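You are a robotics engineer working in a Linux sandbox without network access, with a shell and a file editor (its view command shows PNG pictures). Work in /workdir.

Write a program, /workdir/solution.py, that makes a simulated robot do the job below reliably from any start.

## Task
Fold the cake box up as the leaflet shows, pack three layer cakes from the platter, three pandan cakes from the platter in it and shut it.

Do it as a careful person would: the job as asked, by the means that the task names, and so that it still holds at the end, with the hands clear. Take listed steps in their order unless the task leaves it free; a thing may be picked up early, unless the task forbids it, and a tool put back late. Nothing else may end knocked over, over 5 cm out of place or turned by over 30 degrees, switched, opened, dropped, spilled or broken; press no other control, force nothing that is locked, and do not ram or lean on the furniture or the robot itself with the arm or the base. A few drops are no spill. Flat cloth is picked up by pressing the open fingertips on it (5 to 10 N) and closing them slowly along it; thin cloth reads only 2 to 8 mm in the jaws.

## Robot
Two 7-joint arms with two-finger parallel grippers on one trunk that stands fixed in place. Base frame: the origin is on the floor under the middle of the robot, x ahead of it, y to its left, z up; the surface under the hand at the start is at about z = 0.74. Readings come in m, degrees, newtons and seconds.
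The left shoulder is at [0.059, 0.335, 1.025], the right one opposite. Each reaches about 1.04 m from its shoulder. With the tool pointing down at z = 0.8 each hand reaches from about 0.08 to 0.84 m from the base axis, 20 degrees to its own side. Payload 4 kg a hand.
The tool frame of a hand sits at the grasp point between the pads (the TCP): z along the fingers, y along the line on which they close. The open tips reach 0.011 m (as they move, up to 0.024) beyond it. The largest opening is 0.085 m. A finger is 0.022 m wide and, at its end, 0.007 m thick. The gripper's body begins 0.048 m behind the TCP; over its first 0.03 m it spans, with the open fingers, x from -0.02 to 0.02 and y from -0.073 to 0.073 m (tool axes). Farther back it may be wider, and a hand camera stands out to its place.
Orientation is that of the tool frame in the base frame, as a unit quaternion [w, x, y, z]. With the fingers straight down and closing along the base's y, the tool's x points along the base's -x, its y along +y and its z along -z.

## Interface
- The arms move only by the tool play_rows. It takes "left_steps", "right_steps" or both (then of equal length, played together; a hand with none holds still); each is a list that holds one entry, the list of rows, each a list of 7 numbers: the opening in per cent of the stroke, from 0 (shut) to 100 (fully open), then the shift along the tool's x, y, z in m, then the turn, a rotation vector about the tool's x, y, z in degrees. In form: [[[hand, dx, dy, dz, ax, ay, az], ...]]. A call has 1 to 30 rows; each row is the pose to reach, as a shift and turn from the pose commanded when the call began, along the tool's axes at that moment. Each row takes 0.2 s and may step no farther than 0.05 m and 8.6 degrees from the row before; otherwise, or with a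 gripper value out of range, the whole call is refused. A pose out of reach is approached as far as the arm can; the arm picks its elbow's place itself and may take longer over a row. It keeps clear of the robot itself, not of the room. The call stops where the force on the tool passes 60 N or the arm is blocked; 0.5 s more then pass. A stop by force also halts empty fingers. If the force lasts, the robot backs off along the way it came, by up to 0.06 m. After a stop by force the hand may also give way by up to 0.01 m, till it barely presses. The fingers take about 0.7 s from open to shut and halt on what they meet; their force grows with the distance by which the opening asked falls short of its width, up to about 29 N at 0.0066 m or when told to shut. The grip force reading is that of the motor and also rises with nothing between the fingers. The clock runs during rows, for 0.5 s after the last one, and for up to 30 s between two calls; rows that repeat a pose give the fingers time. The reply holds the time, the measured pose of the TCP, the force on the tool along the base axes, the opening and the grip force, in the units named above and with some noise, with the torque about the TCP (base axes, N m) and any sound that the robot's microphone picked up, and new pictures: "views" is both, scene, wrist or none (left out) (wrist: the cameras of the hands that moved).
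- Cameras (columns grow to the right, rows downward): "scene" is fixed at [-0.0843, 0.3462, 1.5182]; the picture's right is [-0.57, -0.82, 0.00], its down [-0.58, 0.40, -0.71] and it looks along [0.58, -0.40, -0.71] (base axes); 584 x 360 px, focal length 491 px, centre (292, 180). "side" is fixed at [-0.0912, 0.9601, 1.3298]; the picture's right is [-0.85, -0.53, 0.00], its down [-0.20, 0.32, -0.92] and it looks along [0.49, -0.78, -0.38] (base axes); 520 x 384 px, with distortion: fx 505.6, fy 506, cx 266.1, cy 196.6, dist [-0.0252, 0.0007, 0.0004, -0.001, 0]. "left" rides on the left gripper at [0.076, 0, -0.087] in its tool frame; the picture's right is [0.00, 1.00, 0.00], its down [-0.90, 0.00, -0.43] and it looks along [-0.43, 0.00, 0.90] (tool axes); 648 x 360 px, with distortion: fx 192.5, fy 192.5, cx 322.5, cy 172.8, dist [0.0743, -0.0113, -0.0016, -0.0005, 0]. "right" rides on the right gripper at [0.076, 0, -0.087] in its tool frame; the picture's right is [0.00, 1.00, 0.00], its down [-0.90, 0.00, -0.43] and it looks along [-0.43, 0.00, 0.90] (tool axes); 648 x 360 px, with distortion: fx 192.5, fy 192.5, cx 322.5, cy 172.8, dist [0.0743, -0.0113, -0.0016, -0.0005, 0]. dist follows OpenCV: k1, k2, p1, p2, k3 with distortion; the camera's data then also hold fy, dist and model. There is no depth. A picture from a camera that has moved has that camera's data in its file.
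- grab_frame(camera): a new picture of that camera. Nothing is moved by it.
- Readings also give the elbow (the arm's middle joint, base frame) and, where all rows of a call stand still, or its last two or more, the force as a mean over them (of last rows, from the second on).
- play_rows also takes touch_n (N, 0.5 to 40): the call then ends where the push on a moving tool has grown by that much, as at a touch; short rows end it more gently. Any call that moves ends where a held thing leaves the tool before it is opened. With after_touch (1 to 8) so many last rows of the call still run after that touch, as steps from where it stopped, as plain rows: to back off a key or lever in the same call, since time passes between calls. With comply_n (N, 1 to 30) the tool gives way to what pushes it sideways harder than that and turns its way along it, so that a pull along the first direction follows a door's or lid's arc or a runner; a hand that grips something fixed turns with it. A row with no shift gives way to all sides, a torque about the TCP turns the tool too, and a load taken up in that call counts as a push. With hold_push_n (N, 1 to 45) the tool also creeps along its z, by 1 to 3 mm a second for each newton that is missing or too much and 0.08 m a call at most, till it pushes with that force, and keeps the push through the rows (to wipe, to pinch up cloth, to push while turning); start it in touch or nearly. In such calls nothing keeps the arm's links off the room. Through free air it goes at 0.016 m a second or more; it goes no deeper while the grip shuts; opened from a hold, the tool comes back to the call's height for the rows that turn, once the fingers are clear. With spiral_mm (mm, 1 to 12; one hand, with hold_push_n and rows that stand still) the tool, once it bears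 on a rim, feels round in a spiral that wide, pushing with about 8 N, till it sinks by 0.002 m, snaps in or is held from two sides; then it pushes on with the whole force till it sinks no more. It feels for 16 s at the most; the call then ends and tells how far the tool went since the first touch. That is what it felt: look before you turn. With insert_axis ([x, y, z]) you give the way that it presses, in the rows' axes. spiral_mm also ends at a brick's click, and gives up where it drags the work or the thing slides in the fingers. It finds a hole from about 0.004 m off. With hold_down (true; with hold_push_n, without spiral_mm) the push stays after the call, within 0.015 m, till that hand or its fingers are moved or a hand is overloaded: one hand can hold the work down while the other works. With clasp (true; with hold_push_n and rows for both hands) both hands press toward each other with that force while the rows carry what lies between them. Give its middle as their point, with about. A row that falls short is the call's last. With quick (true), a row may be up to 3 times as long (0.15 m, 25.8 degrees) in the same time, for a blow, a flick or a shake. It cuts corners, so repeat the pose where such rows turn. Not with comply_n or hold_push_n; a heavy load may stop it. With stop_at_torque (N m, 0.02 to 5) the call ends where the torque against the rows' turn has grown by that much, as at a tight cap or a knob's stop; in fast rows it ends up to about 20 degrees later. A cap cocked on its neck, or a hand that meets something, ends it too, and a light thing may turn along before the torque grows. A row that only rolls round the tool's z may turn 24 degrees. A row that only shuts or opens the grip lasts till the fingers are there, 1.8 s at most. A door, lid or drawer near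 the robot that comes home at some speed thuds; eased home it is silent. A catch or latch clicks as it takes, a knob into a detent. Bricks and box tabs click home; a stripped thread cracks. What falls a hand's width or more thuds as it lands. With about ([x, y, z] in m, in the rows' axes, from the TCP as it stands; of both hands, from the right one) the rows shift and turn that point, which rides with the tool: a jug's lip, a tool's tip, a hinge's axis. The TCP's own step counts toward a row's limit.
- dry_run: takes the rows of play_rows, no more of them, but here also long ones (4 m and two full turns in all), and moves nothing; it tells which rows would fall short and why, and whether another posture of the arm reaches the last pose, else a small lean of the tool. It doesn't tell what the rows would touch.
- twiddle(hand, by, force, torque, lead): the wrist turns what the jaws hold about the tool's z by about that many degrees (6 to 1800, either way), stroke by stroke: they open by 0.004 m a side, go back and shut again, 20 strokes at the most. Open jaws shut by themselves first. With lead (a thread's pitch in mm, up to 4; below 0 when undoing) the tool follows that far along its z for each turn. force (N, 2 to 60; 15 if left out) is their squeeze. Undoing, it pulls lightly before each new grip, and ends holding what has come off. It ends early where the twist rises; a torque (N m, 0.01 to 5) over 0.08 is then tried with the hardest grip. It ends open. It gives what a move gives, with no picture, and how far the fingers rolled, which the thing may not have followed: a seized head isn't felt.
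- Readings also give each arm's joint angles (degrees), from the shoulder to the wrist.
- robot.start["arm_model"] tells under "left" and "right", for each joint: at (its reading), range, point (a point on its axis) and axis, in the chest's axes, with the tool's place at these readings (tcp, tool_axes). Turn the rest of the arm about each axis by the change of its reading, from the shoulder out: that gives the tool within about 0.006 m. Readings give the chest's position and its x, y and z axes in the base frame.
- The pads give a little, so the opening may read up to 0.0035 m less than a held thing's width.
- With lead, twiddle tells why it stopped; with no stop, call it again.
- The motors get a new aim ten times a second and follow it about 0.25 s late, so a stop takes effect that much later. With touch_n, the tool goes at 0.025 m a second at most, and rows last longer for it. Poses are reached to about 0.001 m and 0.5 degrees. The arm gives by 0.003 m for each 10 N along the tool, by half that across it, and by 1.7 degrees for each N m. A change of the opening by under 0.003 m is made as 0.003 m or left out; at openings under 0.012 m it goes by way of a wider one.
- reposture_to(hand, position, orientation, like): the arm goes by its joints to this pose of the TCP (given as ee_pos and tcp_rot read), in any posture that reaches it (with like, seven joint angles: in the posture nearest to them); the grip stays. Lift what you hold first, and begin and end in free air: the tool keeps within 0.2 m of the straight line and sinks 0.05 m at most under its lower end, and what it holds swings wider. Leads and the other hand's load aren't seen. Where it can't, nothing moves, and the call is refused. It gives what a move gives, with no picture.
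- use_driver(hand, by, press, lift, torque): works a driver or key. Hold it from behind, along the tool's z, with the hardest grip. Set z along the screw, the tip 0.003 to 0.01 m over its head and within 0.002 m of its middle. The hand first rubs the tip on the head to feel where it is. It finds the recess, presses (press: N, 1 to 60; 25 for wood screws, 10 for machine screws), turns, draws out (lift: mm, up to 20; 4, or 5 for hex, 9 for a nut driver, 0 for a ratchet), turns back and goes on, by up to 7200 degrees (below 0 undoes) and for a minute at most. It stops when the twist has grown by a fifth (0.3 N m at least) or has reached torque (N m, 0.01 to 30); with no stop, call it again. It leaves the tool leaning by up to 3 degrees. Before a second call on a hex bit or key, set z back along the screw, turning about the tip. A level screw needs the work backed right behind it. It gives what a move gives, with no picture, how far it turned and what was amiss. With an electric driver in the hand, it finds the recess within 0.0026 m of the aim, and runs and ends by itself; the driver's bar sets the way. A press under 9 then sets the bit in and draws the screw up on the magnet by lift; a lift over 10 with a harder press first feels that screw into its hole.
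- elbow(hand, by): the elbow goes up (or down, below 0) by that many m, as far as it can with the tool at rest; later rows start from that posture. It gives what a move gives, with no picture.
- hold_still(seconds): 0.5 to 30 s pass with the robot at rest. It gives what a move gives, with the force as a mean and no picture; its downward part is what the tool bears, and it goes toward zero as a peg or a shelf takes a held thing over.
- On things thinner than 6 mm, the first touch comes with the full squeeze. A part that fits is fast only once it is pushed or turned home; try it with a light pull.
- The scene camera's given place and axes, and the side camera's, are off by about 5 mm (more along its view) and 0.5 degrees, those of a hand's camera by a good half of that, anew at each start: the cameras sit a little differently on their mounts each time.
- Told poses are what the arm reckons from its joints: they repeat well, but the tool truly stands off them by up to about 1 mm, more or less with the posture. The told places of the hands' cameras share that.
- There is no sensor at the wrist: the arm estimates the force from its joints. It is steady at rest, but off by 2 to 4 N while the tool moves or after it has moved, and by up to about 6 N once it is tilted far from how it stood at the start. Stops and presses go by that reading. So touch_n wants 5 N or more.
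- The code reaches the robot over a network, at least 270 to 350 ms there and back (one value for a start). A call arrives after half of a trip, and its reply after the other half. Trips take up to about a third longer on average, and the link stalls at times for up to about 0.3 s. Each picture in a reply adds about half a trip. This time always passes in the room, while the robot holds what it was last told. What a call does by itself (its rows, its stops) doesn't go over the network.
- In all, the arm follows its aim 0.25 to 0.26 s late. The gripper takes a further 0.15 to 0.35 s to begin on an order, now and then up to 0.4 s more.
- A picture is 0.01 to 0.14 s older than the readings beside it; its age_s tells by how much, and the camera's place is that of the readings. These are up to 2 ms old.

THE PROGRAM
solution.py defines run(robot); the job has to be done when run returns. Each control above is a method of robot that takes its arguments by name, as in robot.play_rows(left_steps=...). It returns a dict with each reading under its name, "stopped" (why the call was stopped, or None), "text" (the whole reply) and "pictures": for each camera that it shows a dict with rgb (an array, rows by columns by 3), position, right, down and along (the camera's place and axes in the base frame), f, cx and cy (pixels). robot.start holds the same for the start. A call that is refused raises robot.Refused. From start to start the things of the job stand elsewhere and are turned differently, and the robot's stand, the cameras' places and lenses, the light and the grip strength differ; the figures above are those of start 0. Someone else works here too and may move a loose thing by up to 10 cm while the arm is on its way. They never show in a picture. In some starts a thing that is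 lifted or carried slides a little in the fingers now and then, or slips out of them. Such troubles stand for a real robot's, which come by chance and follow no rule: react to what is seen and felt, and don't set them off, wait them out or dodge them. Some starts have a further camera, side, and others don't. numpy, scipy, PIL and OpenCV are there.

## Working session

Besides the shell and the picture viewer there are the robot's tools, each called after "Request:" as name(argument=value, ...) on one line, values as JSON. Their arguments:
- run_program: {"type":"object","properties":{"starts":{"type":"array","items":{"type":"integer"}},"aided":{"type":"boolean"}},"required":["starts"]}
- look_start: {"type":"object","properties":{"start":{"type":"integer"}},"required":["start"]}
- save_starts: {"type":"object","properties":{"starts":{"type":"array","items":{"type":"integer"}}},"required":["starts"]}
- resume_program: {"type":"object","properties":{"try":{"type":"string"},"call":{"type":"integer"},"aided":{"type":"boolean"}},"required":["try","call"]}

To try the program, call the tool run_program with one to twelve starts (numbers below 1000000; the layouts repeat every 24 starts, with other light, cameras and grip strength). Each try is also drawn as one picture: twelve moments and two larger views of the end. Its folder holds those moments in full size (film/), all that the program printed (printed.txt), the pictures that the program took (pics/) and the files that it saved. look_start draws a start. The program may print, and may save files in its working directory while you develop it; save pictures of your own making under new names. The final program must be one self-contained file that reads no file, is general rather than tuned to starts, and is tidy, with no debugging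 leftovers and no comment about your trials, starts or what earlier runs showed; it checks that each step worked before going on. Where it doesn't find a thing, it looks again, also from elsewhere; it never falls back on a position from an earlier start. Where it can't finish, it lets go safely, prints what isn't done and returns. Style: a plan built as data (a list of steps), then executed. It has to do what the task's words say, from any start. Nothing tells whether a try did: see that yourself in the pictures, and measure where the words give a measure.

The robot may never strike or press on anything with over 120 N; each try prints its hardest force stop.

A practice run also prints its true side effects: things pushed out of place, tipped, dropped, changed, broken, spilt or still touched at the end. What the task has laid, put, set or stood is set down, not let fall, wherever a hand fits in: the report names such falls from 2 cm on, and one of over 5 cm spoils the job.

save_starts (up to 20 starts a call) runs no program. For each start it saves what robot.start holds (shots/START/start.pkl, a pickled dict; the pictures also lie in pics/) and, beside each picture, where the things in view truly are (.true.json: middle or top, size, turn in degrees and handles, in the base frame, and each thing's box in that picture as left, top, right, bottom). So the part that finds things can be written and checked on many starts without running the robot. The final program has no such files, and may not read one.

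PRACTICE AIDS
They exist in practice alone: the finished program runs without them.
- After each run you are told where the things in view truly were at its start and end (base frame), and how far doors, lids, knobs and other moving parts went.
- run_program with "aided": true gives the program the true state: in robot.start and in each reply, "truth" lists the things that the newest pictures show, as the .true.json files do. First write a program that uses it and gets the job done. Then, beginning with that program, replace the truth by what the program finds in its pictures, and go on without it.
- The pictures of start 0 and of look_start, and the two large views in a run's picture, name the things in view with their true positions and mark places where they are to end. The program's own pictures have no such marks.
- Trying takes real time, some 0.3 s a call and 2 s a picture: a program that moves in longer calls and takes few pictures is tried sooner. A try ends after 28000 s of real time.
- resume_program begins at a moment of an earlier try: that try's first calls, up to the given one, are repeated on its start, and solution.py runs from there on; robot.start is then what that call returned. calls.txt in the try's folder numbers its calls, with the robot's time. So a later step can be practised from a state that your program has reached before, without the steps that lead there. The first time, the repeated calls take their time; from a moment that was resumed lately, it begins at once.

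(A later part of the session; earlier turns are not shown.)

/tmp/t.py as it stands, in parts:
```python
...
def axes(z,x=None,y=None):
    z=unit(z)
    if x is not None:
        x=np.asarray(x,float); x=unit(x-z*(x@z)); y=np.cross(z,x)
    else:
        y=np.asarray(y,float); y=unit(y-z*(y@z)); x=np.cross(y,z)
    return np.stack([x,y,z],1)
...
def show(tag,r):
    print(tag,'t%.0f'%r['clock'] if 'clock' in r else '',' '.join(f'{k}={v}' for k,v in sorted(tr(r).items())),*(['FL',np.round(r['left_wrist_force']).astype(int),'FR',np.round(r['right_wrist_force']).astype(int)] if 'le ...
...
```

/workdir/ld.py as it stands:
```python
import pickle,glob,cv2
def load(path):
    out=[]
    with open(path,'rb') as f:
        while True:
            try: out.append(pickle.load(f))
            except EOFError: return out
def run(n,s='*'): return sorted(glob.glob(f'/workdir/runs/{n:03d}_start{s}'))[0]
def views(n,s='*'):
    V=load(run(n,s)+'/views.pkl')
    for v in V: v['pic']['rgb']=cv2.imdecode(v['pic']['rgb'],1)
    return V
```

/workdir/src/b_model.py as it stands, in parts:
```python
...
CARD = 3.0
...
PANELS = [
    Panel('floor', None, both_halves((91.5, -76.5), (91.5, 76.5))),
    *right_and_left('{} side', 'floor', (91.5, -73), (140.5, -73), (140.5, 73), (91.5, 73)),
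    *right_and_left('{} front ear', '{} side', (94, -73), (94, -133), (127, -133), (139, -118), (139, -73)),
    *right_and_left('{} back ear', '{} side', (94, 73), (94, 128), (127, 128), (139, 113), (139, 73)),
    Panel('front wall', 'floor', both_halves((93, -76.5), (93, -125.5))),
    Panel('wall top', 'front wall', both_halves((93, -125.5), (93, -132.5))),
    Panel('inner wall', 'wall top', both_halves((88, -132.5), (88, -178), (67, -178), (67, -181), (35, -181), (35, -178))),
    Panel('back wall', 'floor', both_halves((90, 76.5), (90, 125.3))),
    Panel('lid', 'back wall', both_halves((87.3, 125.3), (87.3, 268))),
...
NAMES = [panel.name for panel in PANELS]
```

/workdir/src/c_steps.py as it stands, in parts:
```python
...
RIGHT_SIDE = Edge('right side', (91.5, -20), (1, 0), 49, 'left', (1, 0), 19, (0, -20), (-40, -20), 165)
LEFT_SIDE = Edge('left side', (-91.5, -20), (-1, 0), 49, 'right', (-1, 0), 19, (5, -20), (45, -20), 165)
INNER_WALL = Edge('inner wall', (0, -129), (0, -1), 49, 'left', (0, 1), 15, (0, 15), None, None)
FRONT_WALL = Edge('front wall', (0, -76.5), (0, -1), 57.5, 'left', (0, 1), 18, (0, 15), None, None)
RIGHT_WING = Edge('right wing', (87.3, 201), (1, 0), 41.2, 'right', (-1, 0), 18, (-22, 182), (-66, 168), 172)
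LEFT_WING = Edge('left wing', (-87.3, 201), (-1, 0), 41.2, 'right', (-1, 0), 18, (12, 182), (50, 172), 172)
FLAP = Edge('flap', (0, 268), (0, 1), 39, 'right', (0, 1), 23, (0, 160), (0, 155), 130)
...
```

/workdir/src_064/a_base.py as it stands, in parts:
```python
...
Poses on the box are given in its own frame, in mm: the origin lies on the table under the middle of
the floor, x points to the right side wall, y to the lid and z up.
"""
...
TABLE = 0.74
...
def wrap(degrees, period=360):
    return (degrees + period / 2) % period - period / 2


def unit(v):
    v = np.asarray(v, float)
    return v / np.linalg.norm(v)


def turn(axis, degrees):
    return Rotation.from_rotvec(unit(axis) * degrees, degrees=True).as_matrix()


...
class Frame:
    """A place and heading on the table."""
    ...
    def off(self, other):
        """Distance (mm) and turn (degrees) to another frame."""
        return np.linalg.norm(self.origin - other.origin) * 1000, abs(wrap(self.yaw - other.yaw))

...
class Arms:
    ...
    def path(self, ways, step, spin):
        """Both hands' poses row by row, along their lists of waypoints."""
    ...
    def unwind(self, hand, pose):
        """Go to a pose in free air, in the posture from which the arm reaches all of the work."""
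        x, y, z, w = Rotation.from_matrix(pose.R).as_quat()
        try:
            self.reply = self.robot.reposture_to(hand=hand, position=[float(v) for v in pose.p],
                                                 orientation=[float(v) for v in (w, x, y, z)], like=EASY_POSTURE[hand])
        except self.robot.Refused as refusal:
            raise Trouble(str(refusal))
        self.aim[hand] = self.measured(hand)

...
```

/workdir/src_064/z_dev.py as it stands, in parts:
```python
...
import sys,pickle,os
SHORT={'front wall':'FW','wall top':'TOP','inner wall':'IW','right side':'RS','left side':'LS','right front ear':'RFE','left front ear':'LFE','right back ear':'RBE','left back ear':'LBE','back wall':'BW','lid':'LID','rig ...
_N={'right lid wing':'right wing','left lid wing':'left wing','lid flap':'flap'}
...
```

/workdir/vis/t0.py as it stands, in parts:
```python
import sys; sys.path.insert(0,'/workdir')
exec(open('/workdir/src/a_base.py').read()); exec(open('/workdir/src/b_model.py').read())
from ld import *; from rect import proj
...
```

View /tmp/m.png

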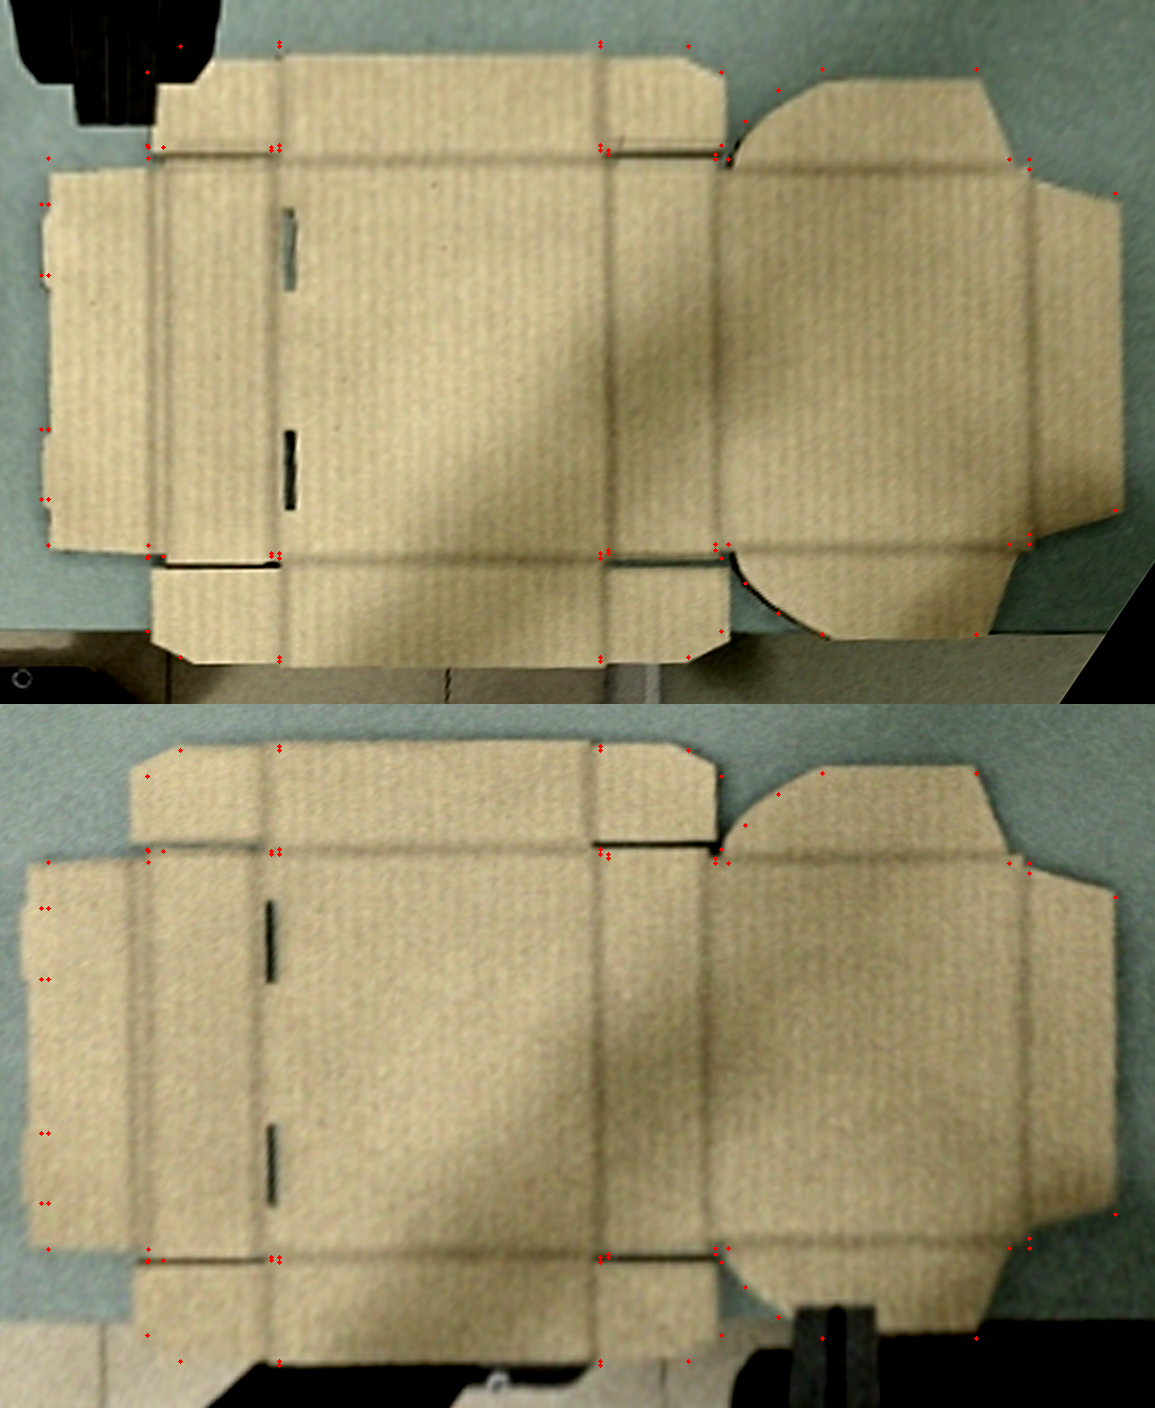

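```bash
cd /workdir; cat >> src/b_model.py <<'E'

# A state holds the box's x, y (mm) and yaw, each panel's fold, and each hand camera's mounting error.
PLACE, FOLDS, MOUNT = slice(0, 3), slice(2, 16), {'left': slice(16, 22), 'right': slice(22, 28)}
JOINT = {name: 2 + i for i, name in enumerate(NAMES)}


class Blank:
    """The panels' hinges, a map of the flat blank, and spots along all edges."""
    CORNER = np.array([-150, -190])

    def __init__(self):
        self.map = np.full((510, 300), -1, np.int8)
        self.hinges, spots = [], []
        for i, panel in enumerate(PANELS):
            outline = np.array(panel.outline, float)
            cv2.fillPoly(self.map, [np.int32((outline - self.CORNER - 0.5) * 8)], i, shift=3)
            for a, b in zip(np.roll(outline, 1, axis=0), outline):
                along = unit(b - a)
                out = np.array([along[1], -along[0]])
                out *= -np.sign(cv2.pointPolygonTest(np.float32(outline), tuple((a + b) / 2 + out), True))
                if len(self.hinges) == i:
                    self.hinges.append((np.r_[a, 0], np.cross([0, 0, 1], [*out, 0])))
                    if panel.parent:
                        continue
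                count = int(np.linalg.norm(b - a) / 9)
                spots += [(i, *(a + (b - a) * (k + 0.5) / count), 0, *along, 0, *out, 0) for k in range(count)]
        spots = np.float32(spots)
        self.owner, self.spot, self.along, self.out = np.int32(spots[:, 0]), spots[:, 1:4], spots[:, 4:7], spots[:, 7:]
        beside = self.panel_at(*(self.spot + 1.2 * self.out)[:, :2].T)
        child = [j > 0 and PANELS[j].parent == NAMES[i] for i, j in zip(self.owner, beside)]
        self.joined = np.where(child, beside, self.owner)
        self.cut = ~np.array(child)

    def panel_at(self, x, y):
        rows, columns = self.map.shape
        return self.map[np.clip(y - self.CORNER[1], 0, rows - 1).astype(int),
                        np.clip(x - self.CORNER[0], 0, columns - 1).astype(int)]

    def frames(self, states):
        """Rotations and shifts (mm) that take each panel from the flat blank into the base frame."""
        def rotations(axis, degrees):
            return Rotation.from_rotvec(np.outer(degrees, axis), degrees=True).as_matrix()
        R = [rotations((0, 0, 1), states[:, 2])]
        t = [np.c_[states[:, :2], np.full(len(states), TABLE * 1000 + CARD / 2)]]
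        for panel, (point, axis) in zip(PANELS[1:], self.hinges[1:]):
            j = NAMES.index(panel.parent)
            R.append(R[j] @ rotations(axis, states[:, JOINT[panel.name]]))
            t.append(t[j] + (R[j] - R[-1]) @ point)
        return np.float32(R), np.float32(t)

    def placed(self, R, vectors):
        """Vectors of the spots, turned with their panels."""
        return np.concatenate([vectors[self.owner == i] @ R[i].transpose(0, 2, 1) for i in range(len(PANELS))], 1)

    def hidden(self, R, t, eye, points):
        """Whether another panel lies between the eye and each of the spots."""
        hidden = np.zeros(points.shape[:2], bool)
        for i in range(len(PANELS)):
            p, e = (points - t[i][:, None]) @ R[i], (eye - t[i])[:, None] @ R[i]
            share = p[..., 2] / (p[..., 2] - e[..., 2] + 1e-6)
            crossing = self.panel_at(*[p[..., k] + share * (e[..., k] - p[..., k]) for k in (0, 1)])
            hidden |= (crossing == i) & (share > 0.008) & (share < 1) & (self.owner != i) & (self.joined != i)
        return hidden


BLANK = Blank()


class View:
    """A picture from a hand's camera."""

    def __init__(self, hand, picture):
        self.hand, self.picture = hand, picture
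        self.eye = np.float32(picture['position']) * 1000
        self.axes = np.float32([picture[k] for k in ('right', 'down', 'along')])
        self.rgb = picture['rgb'].astype(np.float32) + 8
        grey = self.rgb.mean(2)
        dark = np.uint8(grey < 0.36 * np.percentile(grey, 80))
        self.open = 1 - cv2.dilate(cv2.morphologyEx(dark, cv2.MORPH_OPEN, np.ones((7, 7))), np.ones((9, 9)))
        self.layers = {}

    def project(self, points, mount):
        """Pixels of points (mm); mount is the camera's error, a shift (mm) and a turn (degrees)."""
        c = (points - self.eye) @ self.axes.T - np.float32(mount[..., None, :3])
        c = c + np.cross(c, np.float32(np.radians(mount[..., None, 3:])))
        depth = np.maximum(c[..., 2], 0.4 * np.hypot(c[..., 0], c[..., 1]) + 1e-3)
        x, y = c[..., 0] / depth, c[..., 1] / depth
        k1, k2, p1, p2, k3 = map(float, self.picture.get('dist', [0] * 5))
        r = x * x + y * y
        gain = 1 + r * (k1 + r * (k2 + r * k3)) + 2 * p1 * y + 2 * p2 * x
        f, cx, cy = (float(self.picture[k]) for k in ('f', 'cx', 'cy'))
        return np.stack([f * (x * gain + p2 * r) + cx, float(self.picture.get('fy', f)) * (y * gain + p1 * r) + cy], -1)

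    def sample(self, image, pixels):
        flat = np.float32(pixels).reshape(-1, pixels.shape[-2], 2)
        return cv2.remap(image, flat, None, cv2.INTER_LINEAR).reshape(pixels.shape[:-1] + image.shape[2:])

    def edges(self, states):
        """Pixels, outward normals and weights of the box's edge spots in each of the states."""
        R, t = BLANK.frames(states)
        points = BLANK.placed(R, BLANK.spot) + t[BLANK.owner].transpose(1, 0, 2)
        out, along = BLANK.placed(R, BLANK.out), BLANK.placed(R, BLANK.along)
        face = R[BLANK.owner, :, :, 2].transpose(1, 0, 2)
        sight = self.eye - points
        facing, outside = np.sign((sight * face).sum(-1)), (sight * out).sum(-1) > 0
        fold = np.abs(states[:, 2 + BLANK.joined])
        weight = np.where(BLANK.cut, 1, np.clip(fold / 60 - 0.4, 0, 0.5)) * ~BLANK.hidden(R, t, self.eye, points)
        points = points + CARD / 2 * face * (facing * (~outside & BLANK.cut))[..., None]
        mount = states[:, MOUNT[self.hand]]
        pixels = self.project(points, mount)
        tangent = self.project(points + along, mount) - pixels
        normal = tangent[..., ::-1] * np.float32([1, -1]) / (np.hypot(*tangent.T).T[..., None] + 1e-6)
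        normal *= (facing * BLANK.sense)[..., None]
        return pixels, normal, weight * self.sample(self.open, pixels)

    def response(self, pixels, normals, scale):
        """How much each place looks like an edge of card: a change of tint or shade, or a dark line."""
        if scale not in self.layers:
            red, _, blue = np.log(cv2.GaussianBlur(self.rgb, (0, 0), scale * 1.2)).transpose(2, 0, 1)
            self.layers[scale] = np.dstack([np.log(cv2.GaussianBlur(self.rgb.mean(2), (0, 0), scale * 0.7)), red - blue])
        inner, middle, outer = (self.sample(self.layers[scale], pixels + k * scale * normals) for k in (-2, 0, 2))
        tint = (inner[..., 1] - outer[..., 1]) / 0.16
        line = (np.minimum(inner[..., 0], outer[..., 0]) - middle[..., 0]) * scale / 0.15
        shade = np.abs(inner[..., 0] - outer[..., 0]) / 0.3
        return tint, line, shade
E
python3 - <<'E'
import re
s=open('/workdir/src/b_model.py').read()
s=s.replace("        self.cut = ~np.array(child)\n","        self.cut = ~np.array(child)\n        self.sense = np.cross(self.along, self.out)[:, 2]\n")
open('/workdir/src/b_model.py','w').write(s)
E
cat > vis/h.py <<'E'
import sys,time; sys.path.insert(0,'/workdir')
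exec(open('/workdir/src/a_base.py').read()); exec(open('/workdir/src/b_model.py').read())
from ld import *
SHORT={'front wall':'FW','wall top':'TOP','inner wall':'IW','right side':'RS','left side':'LS','right front ear':'RFE','left front ear':'LFE','right back ear':'RBE','left back ear':'LBE','back wall':'BW','lid':'LID','right wing':'RW','left wing':'LW','flap':'FL'}
RUNS=[(55,0)]+[(56,s) for s in(2,3,5,8,17,18,21)]+[(57,s) for s in (1,2,3,4,7,12,13,14,19,21)]
def true_state(v):
    s=np.zeros(len(NAMES)+14); b=v['all']['box']; s[:3]=b['centre'][0]*1000,b['centre'][1]*1000,b['yaw']
    for n,k in SHORT.items(): s[JOINT[n]]=v['all'].get(k,0)
    return s
def overlay(view,s,k=3,crop=None):
    p,n,w=[a[0] for a in view.edges(s[None])]
    im=cv2.resize(np.clip(view.rgb*190/np.percentile(view.rgb,90),0,255).astype('u1')[...,::-1],None,fx=k,fy=k,interpolation=cv2.INTER_CUBIC)
    for a,b,c in zip(p,n,w):
        if c>0:
            a=(a+.5)*k; cv2.circle(im,tuple(int(x) for x in a),1,(0,0,255) if c>.9 else (255,0,0),-1)
            if crop=='n': cv2.line(im,tuple(int(x) for x in a),tuple(int(x) for x in a+b*8),(0,255,255),1)
    x0=0 if view.hand=='left' else 60
    return im[:250*k,x0*k:(x0+380)*k]
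E
cat > vis/t1.py <<'E'
exec(open('/workdir/vis/h.py').read())
print(len(PANELS),len(BLANK.owner),BLANK.cut.sum(),JOINT)
V=views(57,1); ims=[]
for i in (40,41):
    v=V[i]; w=View(v['cam'],v['pic']); ims.append(overlay(w,true_state(V[41]),crop='n'))
cv2.imwrite('/tmp/m.png',np.vstack(ims))
S=np.tile(true_state(v),(100,1)); t=time.time(); e=w.edges(S); print(time.time()-t); w.response(e[0],e[1],1); print(time.time()-t)
E
sed -i 's/^PLACE, FOLDS, MOUNT = .*/PLACE, FOLDS, MOUNT = slice(0, 3), slice(3, 17), {"left": slice(17, 23), "right": slice(23, 29)}/' src/b_model.py; python3 vis/t1.py
```

```text
15 402 204 {'floor': 2, 'right side': 3, 'left side': 4, 'right front ear': 5, 'left front ear': 6, 'right back ear': 7, 'left back ear': 8, 'front wall': 9, 'wall top': 10, 'inner wall': 11, 'back wall': 12, 'lid': 13, 'right wing': 14, 'left wing': 15, 'flap': 16}
0.026765108108520508
0.044628143310546875
```

View /tmp/m.png

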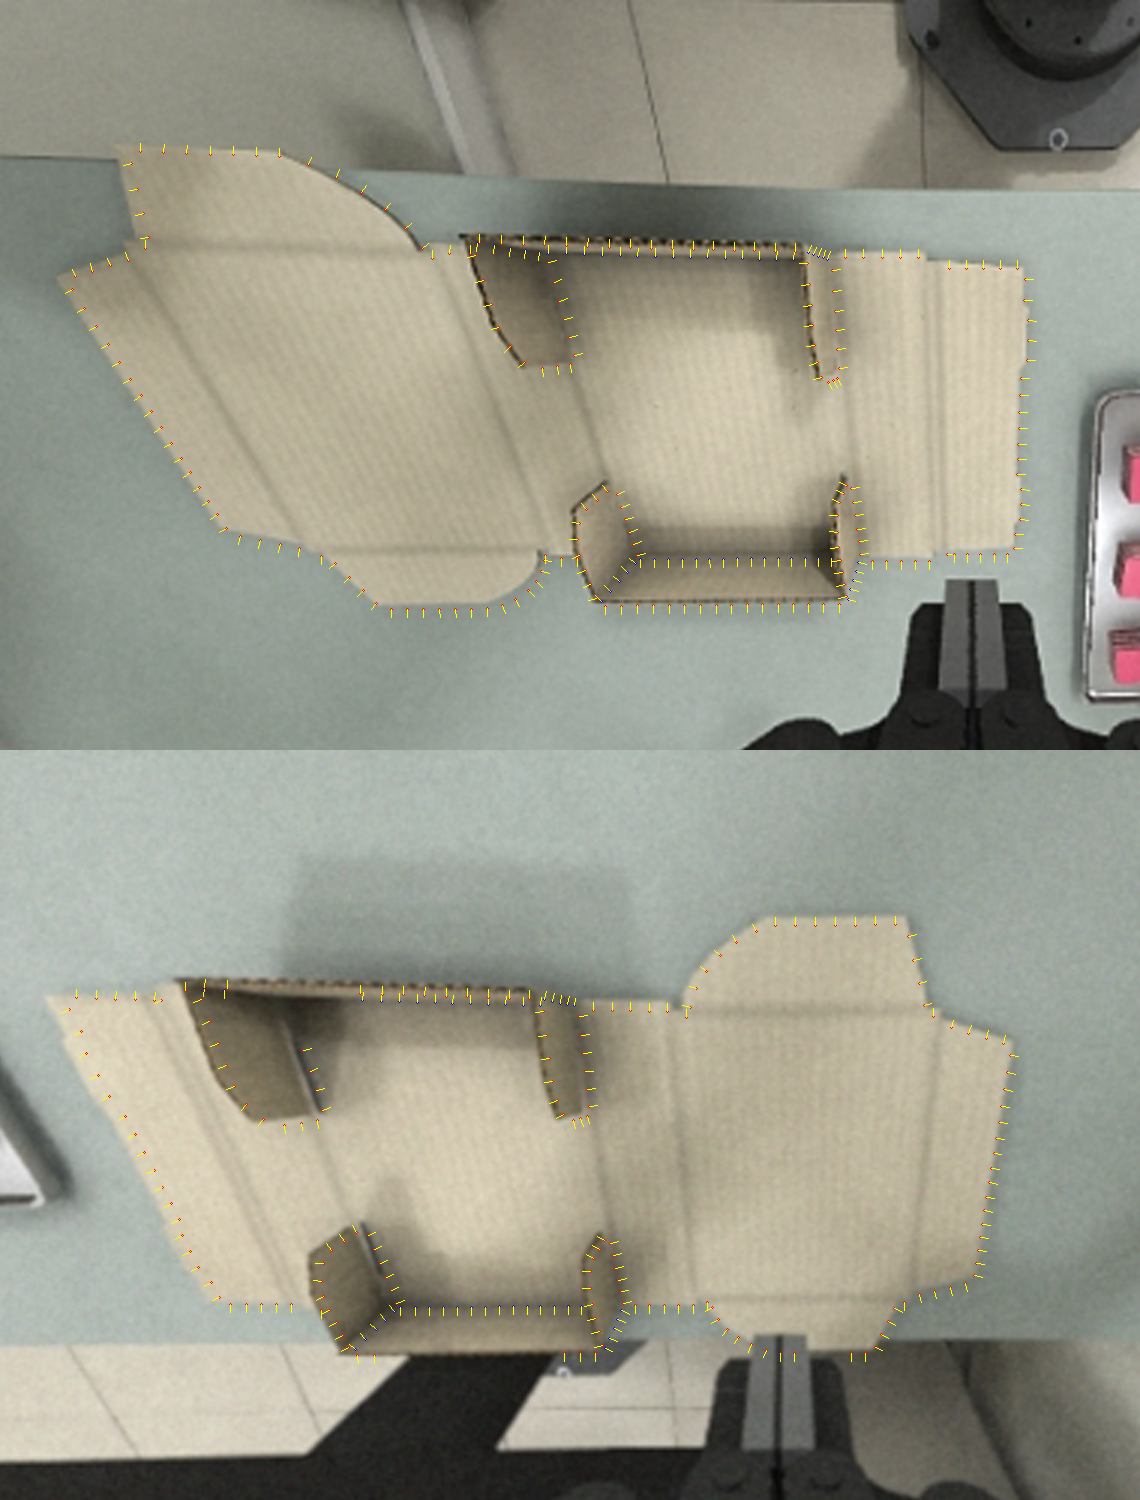

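```bash
cd /workdir; python3 - <<'E'
s=open('src/b_model.py').read()
i=s.index("BLANK = Blank()")
s=s[:i].rstrip()+'''

    def edges(self, states, eye):
        """The spots in each of the states, a step along the edge from each, and how plainly they show."""
        R, t = self.frames(states)
        points = self.placed(R, self.spot) + t[self.owner].transpose(1, 0, 2)
        face = R[self.owner, :, :, 2].transpose(1, 0, 2)
        sight = (eye - points) / np.linalg.norm(eye - points, axis=-1, keepdims=True)
        facing, cut_facing = (sight * face).sum(-1), (sight * self.placed(R, self.out)).sum(-1)
        weight = np.where(self.cut, 1, np.clip(np.abs(states[:, 2 + self.joined]) / 60 - 0.4, 0, 0.5))
        rim = CARD / 2 * np.tanh(6 * facing) * np.clip(0.7 - 2 * cut_facing, 0, 1) * self.cut
        along = self.placed(R, self.along) * (np.where(facing > 0, -1, 1) * self.sense).astype('f4')[..., None]
        return points + face * rim[..., None], along, weight * ~self.hidden(R, t, eye, points)


BLANK = Blank()


class View:
    """A picture from a hand's camera."""

    def __init__(self, hand, picture):
        self.hand, self.picture = hand, picture
        self.eye = np.float32(picture['position']) * 1000
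        self.axes = np.float32([picture[k] for k in ('right', 'down', 'along')])
        self.rgb = picture['rgb'].astype(np.float32) + 8
        grey = self.rgb.mean(2)
        dark = np.uint8(grey < 8 + 0.22 * np.percentile(grey, 80))
        self.open = 1 - cv2.dilate(cv2.morphologyEx(dark, cv2.MORPH_OPEN, np.ones((7, 7))), np.ones((7, 7)))
        self.layers = {}

    def project(self, points, mount):
        """Pixels of points (mm); mount is the camera's error, a shift (mm) and a turn (degrees)."""
        axes = np.float32(self.axes.T @ Rotation.from_rotvec(mount[..., 3:], degrees=True).as_matrix())
        c = (points - self.eye) @ axes - np.float32(mount[..., None, :3])
        depth = np.maximum(c[..., 2], 0.4 * np.sqrt(c[..., 0] ** 2 + c[..., 1] ** 2) + 1e-3)
        x, y = c[..., 0] / depth, c[..., 1] / depth
        k1, k2, p1, p2, k3 = map(float, self.picture.get('dist', [0] * 5))
        r = x * x + y * y
        gain = 1 + r * (k1 + r * (k2 + r * k3)) + 2 * p1 * y + 2 * p2 * x
        f, cx, cy = (float(self.picture[k]) for k in ('f', 'cx', 'cy'))
        return np.stack([f * (x * gain + p2 * r) + cx, float(self.picture.get('fy', f)) * (y * gain + p1 * r) + cy], -1)

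    def sample(self, image, pixels):
        flat = np.float32(pixels).reshape(-1, pixels.shape[-2], 2)
        return cv2.remap(image, flat, None, cv2.INTER_LINEAR).reshape(pixels.shape[:-1] + image.shape[2:])

    def outline(self, points, along, weight, mount):
        """Pixels, outward normals and weights of edge spots."""
        pixels = self.project(points, mount)
        dx, dy = np.moveaxis(self.project(points + along, mount) - pixels, -1, 0)
        normals = np.stack([dy, -dx], -1) / np.sqrt(dx * dx + dy * dy + 1e-9)[..., None]
        return pixels, normals, weight * self.sample(self.open, pixels)

    def edges(self, states):
        return self.outline(*BLANK.edges(states, self.eye), states[:, MOUNT[self.hand]])

    def response(self, pixels, normals, scale):
        """How much each place looks like an edge of card: a change of tint or shade, or a dark line."""
        if scale not in self.layers:
            red, _, blue = np.log(cv2.GaussianBlur(self.rgb, (0, 0), scale * 1.2)).transpose(2, 0, 1)
            self.layers[scale] = np.dstack([np.log(cv2.GaussianBlur(self.rgb.mean(2), (0, 0), scale * 0.7)), red - blue])
        inner, middle, outer = (self.sample(self.layers[scale], pixels + k * scale * normals) for k in (-2, 0, 2))
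        tint = (inner[..., 1] - outer[..., 1]) / 0.18
        line = (np.minimum(inner[..., 0], outer[..., 0]) - middle[..., 0]) / 0.2
        shade = np.abs(inner[..., 0] - outer[..., 0]) / 0.35
        return np.maximum(np.maximum(tint, line), np.tanh(shade) * 0.9 / scale)

    def evidence(self, pixels, normals, weight, scale):
        """For each spot, how far the picture speaks for (+) or against (-) an edge there."""
        return weight * (np.tanh(1.3 * self.response(pixels, normals, scale)) - 0.4)


def evidence(views, states, scale=1):
    return sum(view.evidence(*view.edges(states), scale) for view in views)


def search(views, state, reach, swing, scale):
    """The state, moved to the best place within reach (mm) and swing (degrees)."""
    def steps(limit, size):
        return np.arange(-(limit // size), limit // size + 1) * size
    shifts = np.float32([(x, y, 0) for x in steps(reach, 4 * scale) for y in steps(reach, 4 * scale)])
    turns, middle = steps(swing, 1.5 * scale), np.float32([*state[:2], 0])
    score = np.zeros((len(turns), len(shifts)))
    for view in views:
        points, along, weight = (a[0] for a in BLANK.edges(state[None], view.eye))
        used = np.flatnonzero(weight)[::1 + scale // 3]
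        for k, angle in enumerate(turns):
            R = np.float32(turn((0, 0, 1), angle).T)
            moved = (points[used] - middle) @ R + middle + shifts[:, None]
            outline = view.outline(moved, along[used] @ R, weight[used], state[MOUNT[view.hand]])
            score[k] += view.evidence(*outline, scale).sum(1)
    k, j = np.unravel_index(score.argmax(), score.shape)
    return np.r_[state[:3] + (*shifts[j, :2], turns[k]), state[3:]]


def refine(views, state, spread, reaches=(4, 3, 2)):
    """Least squares on the nearest edges; spread tells how far each number of the state may be off."""
    free, start, state = np.flatnonzero(spread), state, state.copy()
    for reach in reaches:
        trials = state + np.vstack([0 * state, 0.2 * np.eye(len(state))[free]])
        offsets, rows = np.float32(np.arange(-reach, reach + 0.1, 0.25)), []
        for view in views:
            pixels, normals, weight = view.edges(trials)
            response = view.response(pixels[0] + offsets[:, None, None] * normals[0], normals[0], 1)
            best = (response * np.exp(-(offsets[:, None] / reach) ** 2 / 4)).argmax(0)
            trust = weight[0] * np.clip(response.max(0) - 0.35, 0, 0.6) * (np.abs(offsets[best]) < reach)
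            rows.append(np.c_[((pixels[1:] - pixels[0]) * normals[0]).sum(-1).T / 0.2, offsets[best], trust])
        rows = np.vstack(rows)
        J, miss, trust = rows[:, :-2], rows[:, -2], rows[:, -1]
        change = np.zeros(len(free))
        for tolerance in (reach, reach / 2, 1, 0.7):
            A = J.T * (trust / (1 + ((miss - J @ change) / tolerance) ** 2))
            change = np.linalg.solve(A @ J + np.diag(spread[free] ** -2.0), A @ miss + (start - state)[free] / spread[free] ** 2)
        state[free] += change
    return state
'''
open('src/b_model.py','w').write(s)
E
cat > vis/t2.py <<'E'
exec(open('/workdir/vis/h.py').read())
np.set_printoptions(precision=1,suppress=True,linewidth=200)
CAL={}
for r,s in RUNS:
    V=views(r,s)[:6]; W=[View(v['cam'],v['pic']) for v in V]; T=true_state(V[5]); t=time.time()
    S=np.zeros(29); S[:3]=460,-150,180
    S=search(W[:2],S,220,180,5); e1=(S-T)[:3].copy(); S=search(W[:2],S,24,9,2); t1=time.time()-t
    sp=np.r_[20,20,5,np.zeros(14),np.tile([2.5,2.5,3,.3,.3,.3],2)]
    S=refine(W[:2],S,sp,(5,4,3,2)); e2=(S-T)[:3].copy(); S[17:]*=1
    S0=S.copy(); S0[17:]=0
    S=refine(W,S0,sp,(6,5,4,3,2,2)); e=(S-T)[:3]
    for x in(e1,e2,e): x[2]=wrap(x[2])
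    print(r,s,len(V),e1,e2,e,S[17:],'%.1f %.1f'%(t1,time.time()-t),[int(evidence([w],S[None]).sum()) for w in W]); CAL[r,s]=S
pickle.dump(CAL,open('/tmp/cal.pkl','wb'))
E
python3 vis/t2.py
```

```text
55 0 6 [-198.  -108.    20.5] [-198.8 -110.3   20.1] [-207.6 -114.5   19. ] [ 0.2 -3.1 -3.   0.3 -0.1  0.1 -0.9 -3.9  0.3  0.4 -0.1  0.1] 0.8 1.1 [2, -15, -25, -29, -23, -28]
56 2 6 [-251.   71.  159.] [-253.3   83.1  158.9] [-252.3   80.1  159.2] [-0.5 -1.5 -2.3  0.1 -0.1  0.  -0.9  0.6  2.9 -0.1 -0.1  0.1] 0.9 1.2 [-14, -11, -17, -13, -10, -19]
56 3 6 [-240.   173.   -25.5] [-263.   201.3  -36.4] [-264.1  203.7  -37.7] [-0.8  0.6 -0.7 -0.1 -0.  -0.1 -0.2 -0.1  2.1 -0.1 -0.   0. ] 0.9 1.2 [-7, -11, -40, 0, -14, -39]
56 5 6 [-204.  -191.  -176.5] [-215.9 -183.1 -179.5] [-218.6 -177.3 -179.4] [ 1.2 -0.9 -1.7  0.1 -0.   0.2  1.8  0.4  1.2 -0.1  0.1  0.2] 0.8 1.1 [-3, -6, -17, -15, 3, -18]
56 8 6 [-205.  222.  -22.] [-231.   208.3  -22.9] [-238.4  204.4  -22.9] [ 0.1 -1.3  0.7  0.1 -0.   0.1  0.6 -2.4  2.4  0.3  0.3  0. ] 0.8 1.2 [-5, -6, -30, -6, -9, -26]
56 17 6 [-217.   231.   -44.5] [-217.4  243.8  -48. ] [-214.6  244.3  -48.1] [-0.3  1.  -0.6 -0.1  0.  -0.2 -0.6  1.   0.2 -0.1 -0.1 -0.1] 0.8 1.2 [-6, -6, -30, 0, -12, -26]
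56 18 6 [242. 219. -29.] [246.9 201.  -31.4] [245.3 200.1 -30.9] [ 1.7 -0.2  1.6 -0.1  0.1  0.1 -1.2 -1.7 -0.1  0.  -0.1 -0.2] 0.9 1.2 [-18, -23, -11, -7, -17, -12]
56 21 6 [-279.    29.     4.5] [-279.8   37.7   -0.4] [-279.4   35.7   -0.3] [-0.1  1.1  0.5 -0.1  0.  -0.1  0.6 -0.  -0.8 -0.   0.1  0.1] 0.9 1.2 [-3, -11, -7, -14, -9, -22]
57 1 6 [-219.  224.  -47.] [-214.7  237.3  -45.3] [-213.9  237.8  -45.3] [-1.1  0.2  1.  -0.1 -0.1 -0.1  0.9  1.5  0.5 -0.1  0.2 -0.2] 0.9 1.3 [-8, -7, -32, 0, -11, -20]
57 2 6 [-251.   71.  159.] [-254.    83.2  158.7] [-252.5   81.   159.1] [-0.1 -1.3 -2.   0.1 -0.1  0.  -0.9  1.   2.6 -0.1 -0.   0. ] 0.8 1.2 [-14, -11, -18, -14, -10, -20]
57 3 6 [-240.   173.   -25.5] [-240.7  175.6  -26.5] [-241.2  180.7  -27.1] [ 1.7 -0.5  2.5 -0.   0.2 -0.1  0.6 -0.8 -0.9  0.   0.1  0.2] 0.8 1.1 [-15, -13, -25, -2, -12, -30]
57 4 6 [-227.   245.    13.5] [-209.3  257.8    4.7] [-209.   256.8    5.2] [ 0.6  1.  -0.9 -0.  -0.  -0.1 -1.   0.4  2.8  0.   0.   0.1] 0.9 1.2 [-15, -13, -23, -4, -13, -22]
57 7 6 [-249.   175.   -39.5] [-259.8  196.6  -36.4] [-259.2  195.6  -36. ] [ 1.2  2.   3.2 -0.2  0.1  0.  -0.3  0.7 -0.  -0.1 -0.1 -0.1] 0.9 1.3 [-11, -10, -15, 0, -12, -8]
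57 12 6 [-248.   107.    -3.5] [-266.3   89.4   -4.2] [-267.8   86.9   -3.8] [-0.6  0.1  0.3 -0.1  0.  -0.   0.9 -1.3  0.7  0.1  0.2  0. ] 0.9 1.2 [-8, -14, -15, -22, -10, -22]
57 13 6 [-161.  140.  158.] [-163.   154.3  160.9] [-158.   152.1  161.9] [ 1.   2.  -1.9 -0.2  0.1  0.   0.4 -0.1 -1.5 -0.  -0.2 -0.1] 0.8 1.2 [-14, -13, -25, -1, -14, -27]
57 14 6 [-233.   217.   103.5] [-223.4  213.4  106. ] [-221.2  216.5  106.6] [ 0.8 -0.8  2.3  0.1  0.1 -0.1  0.5  0.2 -0.2  0.   0.2 -0.1] 0.9 1.2 [-9, -14, -32, 0, -20, -27]
57 19 6 [-264.  -205.   -62.5] [-266.5 -231.   -54.8] [-268.9 -235.1  -53.3] [-0.7 -0.4 -0.1  0.1 -0.2  0.1  1.2  0.4  0.6 -0.1  0.1 -0. ] 0.9 1.3 [-7, -15, 0, -32, -8, -14]
57 21 6 [-279.    29.     4.5] [-278.8   42.7   -0.5] [-277.8   43.2   -0.5] [-0.   0.8  0.4 -0.1  0.  -0.1  0.1 -0.1  0.2 -0.   0.1  0.1] 0.9 1.2 [-3, -12, -8, -15, -13, -24]
```

```bash
cd /workdir; cat > vis/t1.py <<'E'
exec(open('/workdir/vis/h.py').read())
V=views(57,1)
for i in (0,1,4,5):
    v=V[i]; w=View(v['cam'],v['pic']); S=true_state(V[5]); p,n,k=[a[0] for a in w.edges(S[None])]
    print([round(float((w.response(p[None]+o*n,n,1)[0]*k).sum()/k.sum()),2) for o in range(-4,5)],k.sum(), n[:1], p[:1])
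    c=w.project(np.float32([[*S[:2],741]]),S[17:23]); print(np.mean(np.sign(((p-c)*n).sum(1))[k>0]))
E
python3 vis/t1.py
```

```text
[0.28, 0.29, 0.33, 0.36, 0.4, 0.4, 0.35, 0.28, 0.19] 158.0 [[-0.919154    0.39389837]] [[169.62692 170.91222]]
-0.6329114
[0.25, 0.28, 0.33, 0.36, 0.36, 0.34, 0.25, 0.16, 0.09] 204.0 [[-0.9999681  0.0079941]] [[332.6563  170.23062]]
-0.6862745
[0.26, 0.36, 0.38, 0.41, 0.4, 0.35, 0.33, 0.22, 0.14] 200.0 [[-0.99592125  0.09022625]] [[286.60922 183.52289]]
-0.68
[0.25, 0.26, 0.29, 0.31, 0.3, 0.27, 0.24, 0.16, 0.1] 201.0 [[ 0.93830055 -0.345821  ]] [[155.7595   85.77034]]
-0.68159205
```

```bash
cd /workdir; sed -i 's/np.where(facing > 0, -1, 1)/np.where(facing > 0, 1, -1)/' src/b_model.py; python3 vis/t1.py; python3 vis/t2.py
```

```text
[0.27, 0.39, 0.49, 0.54, 0.55, 0.51, 0.44, 0.37, 0.35] 158.0 [[ 0.91922235 -0.3937389 ]] [[169.62692 170.91222]]
0.6329114
[0.14, 0.25, 0.37, 0.5, 0.57, 0.57, 0.53, 0.43, 0.34] 204.0 [[ 0.99996793 -0.00800948]] [[332.6563  170.23062]]
0.6862745
[0.22, 0.32, 0.46, 0.51, 0.56, 0.57, 0.51, 0.48, 0.36] 200.0 [[ 0.99592215 -0.09021606]] [[286.60922 183.52289]]
0.68
[0.15, 0.23, 0.34, 0.4, 0.47, 0.5, 0.48, 0.43, 0.37] 201.0 [[-0.93828034  0.34587568]] [[155.7595   85.77034]]
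0.68159205
55 0 6 [ 62.  -28.   20.5] [ 68.2 -20.1  19. ] [ 68.1 -20.7  19. ] [-1.9 -0.5  5.9 -0.2  0.2 -0.  -1.   1.4  0.1 -0.4 -0.1  0.1] 1.0 1.3 [49, 53, -64, -45, -65, -46]
56 2 6 [-11.   -9.    1.5] [-0.   1.7 -0.3] [-0.6 -1.  -0.4] [-0.5 -3.3  0.2  0.1 -0.1  0.3 -0.5  0.   4.4 -0.2  0.   0.2] 0.9 1.2 [32, 51, 21, 35, 50, 56]
56 3 6 [ 0. -7. -3.] [0.6 1.7 0.2] [-0.1 -0.3  0.2] [-3.2  0.  -0.3 -0.2  0.5 -0.1  0.9 -2.1 -2.4  0.   0.1  0.1] 0.9 1.3 [46, 55, 26, 36, 53, 57]
56 5 6 [-4.   9.   3.5] [ 0.6 -1.7  0.6] [ 1.7 -0.7  0.5] [ 1.4 -0.4 -1.5  0.3  0.   0.1  1.4 -0.6  5.1 -0.1  0.1  0.1] 0.9 1.2 [62, 57, 32, 37, 64, 58]
56 8 6 [-5.   2.   0.5] [ 1.5 -0.4  0.3] [-0.4 -2.4  0.1] [-2.6 -1.1  7.  -0.2  0.1  0.1  2.2 -4.  -2.   0.1  0.2  0.4] 0.9 1.2 [41, 60, 14, 39, 62, 61]
56 17 6 [ 3.  -9.   0.5] [-2.9  4.2  0.2] [ 0.3 -1.4  0.2] [-2.6 -0.4  0.8 -0.1  0.1 -0.3 -1.9  0.4  4.2 -0.2 -0.2  0.2] 0.8 1.1 [19, 63, 0, 37, 54, 57]
56 18 6 [ 2. -1.  1.] [ 1.6  2.7 -0.1] [-1.   0.6 -0.4] [ 2.2  0.  -5.3 -0.   0.1  0.1 -2.2 -2.1 -5.  -0.  -0.3  0.4] 0.9 1.2 [30, 46, 20, 39, 53, 54]
56 21 6 [  1. -11.  -3.] [-0.6  0.8 -0.4] [-0.6 -2.3 -0.4] [-0.4 -0.7  2.4 -0.2  0.1 -0.  -1.6 -1.9  0.4 -0.2  0.2  0. ] 0.9 1.2 [33, 60, 19, 40, 53, 61]
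57 1 6 [ 1.  4. -2.] [-1.  -0.2  0.3] [ 0.4 -0.9  0.5] [-3.   0.2  1.2 -0.3  0.3 -0.2  0.4 -0.5  3.9  0.   0.3 -0.1] 0.9 1.3 [46, 57, 34, 37, 66, 55]
57 2 6 [-11.   -9.    1.5] [-0.1  1.6 -0.3] [-0.6 -1.  -0.4] [-0.1 -3.6  0.2  0.1 -0.1  0.3 -0.3 -0.1  4.2 -0.2  0.   0.2] 0.8 1.2 [32, 50, 21, 35, 48, 56]
57 3 6 [ 0. -7. -3.] [0.6 1.6 0.2] [-0.3 -0.4  0.2] [-3.3 -0.  -0.6 -0.2  0.5 -0.1  0.7 -1.9 -2.4  0.1  0.1  0.1] 0.9 1.2 [46, 55, 27, 36, 54, 53]
57 4 6 [-7.  5.  6.] [-1.2  1.3  0.4] [-0.6 -3.   0.2] [-1.5  1.5  0.1 -0.1  0.1  0.3 -2.2 -0.5  2.2 -0.2 -0.2  0.1] 0.9 1.2 [51, 57, 17, 39, 69, 61]
57 7 6 [11. -5. -2.] [-0.1  1.6 -0.3] [ 1.5 -0.7 -0.2] [-1.2  0.9 -0.4 -0.2 -0.2 -0.  -0.5 -0.6  3.4  0.   0.1 -0.2] 0.9 1.2 [49, 47, 29, 36, 57, 58]
57 12 6 [12.   7.  -3.5] [ 3.6 -0.3  0.1] [ 0.3 -0.1  0.2] [-0.2  0.2 -4.7  0.   0.1 -0.2  1.1 -1.9 -4.9  0.1  0.2 -0.1] 0.8 1.2 [45, 46, 31, 34, 61, 49]
57 13 6 [-1.   0.   0.5] [-4.1 -2.6 -0. ] [-0.9 -1.   0.1] [ 1.7  0.6  0.7 -0.3  0.5  0.1  1.5  1.8  1.3 -0.2  0.1  0.1] 0.9 1.2 [40, 46, 32, 33, 67, 51]
57 14 6 [ 7.  -3.  -1.5] [-2.8  0.4 -0.3] [-0.6 -0.5 -0.3] [-0.7 -0.9  5.  -0.1  0.1  0.   0.7 -0.7  4.5 -0.1  0.3  0.1] 0.8 1.1 [35, 64, 24, 37, 60, 55]
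57 19 6 [-4.  15.  -2.5] [1.  4.2 0.6] [-1.4  0.2  0.1] [ 0.5 -0.9 -4.6 -0.  -0.3  0.4 -2.1 -3.4  5.4 -0.  -0.1  0.5] 0.8 1.1 [47, 55, 27, 37, 59, 61]
57 21 6 [  1. -11.  -3.] [-0.6  0.6 -0.4] [-0.5 -2.2 -0.5] [-1.1 -0.9  2.9 -0.3  0.1  0.  -1.5 -2.1  0.4 -0.2  0.2  0.1] 0.8 1.1 [33, 61, 15, 40, 53, 62]
```

```bash
cd /workdir; sed -i 's/^RUNS=\[(55,0)\]+/RUNS=/' vis/h.py; cat > vis/t3.py <<'E'
exec(open('/workdir/vis/h.py').read())
CAL=pickle.load(open('/tmp/cal.pkl','rb')); k=3.0
gy,gx=np.meshgrid(np.arange(-195,320,1/k),np.arange(-150,150,1/k)); acc=0; n=0
for r,s in RUNS:
    V=views(r,s)[:6]; S=CAL[r,s]; F=Frame(S[0]/1000,S[1]/1000,S[2])
    for v in [V[1],V[4],V[5]]:
        w=View(v['cam'],v['pic']); P=np.float32(F.point(np.stack([gx,gy,3+0*gx],-1))*1000)
        uv=w.project(P,S[MOUNT[w.hand]]); im=np.log(cv2.remap(w.rgb,uv,None,cv2.INTER_CUBIC).clip(1)); ok=cv2.remap(cv2.erode(w.open,np.ones((15,15))),uv,None,cv2.INTER_NEAREST)[...,None]
        im-=np.median(im[400:500,500:700].reshape(-1,3),axis=0); acc=acc+im*ok; n=n+ok.astype('f4')
im=acc/np.maximum(n,1); im=np.clip(170+(im-im.mean(2,keepdims=True))*400+im.mean(2,keepdims=True)*350,0,255).astype('u1')[...,::-1].copy()
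for p in PANELS:
    for (x,y) in p.outline: cv2.circle(im,(int(round((y+195)*k)),int(round((x+150)*k))),2,(0,0,255),-1)
cv2.imwrite('/tmp/m.png',im)
E
python3 vis/t3.py
```

```text
(no output)
```

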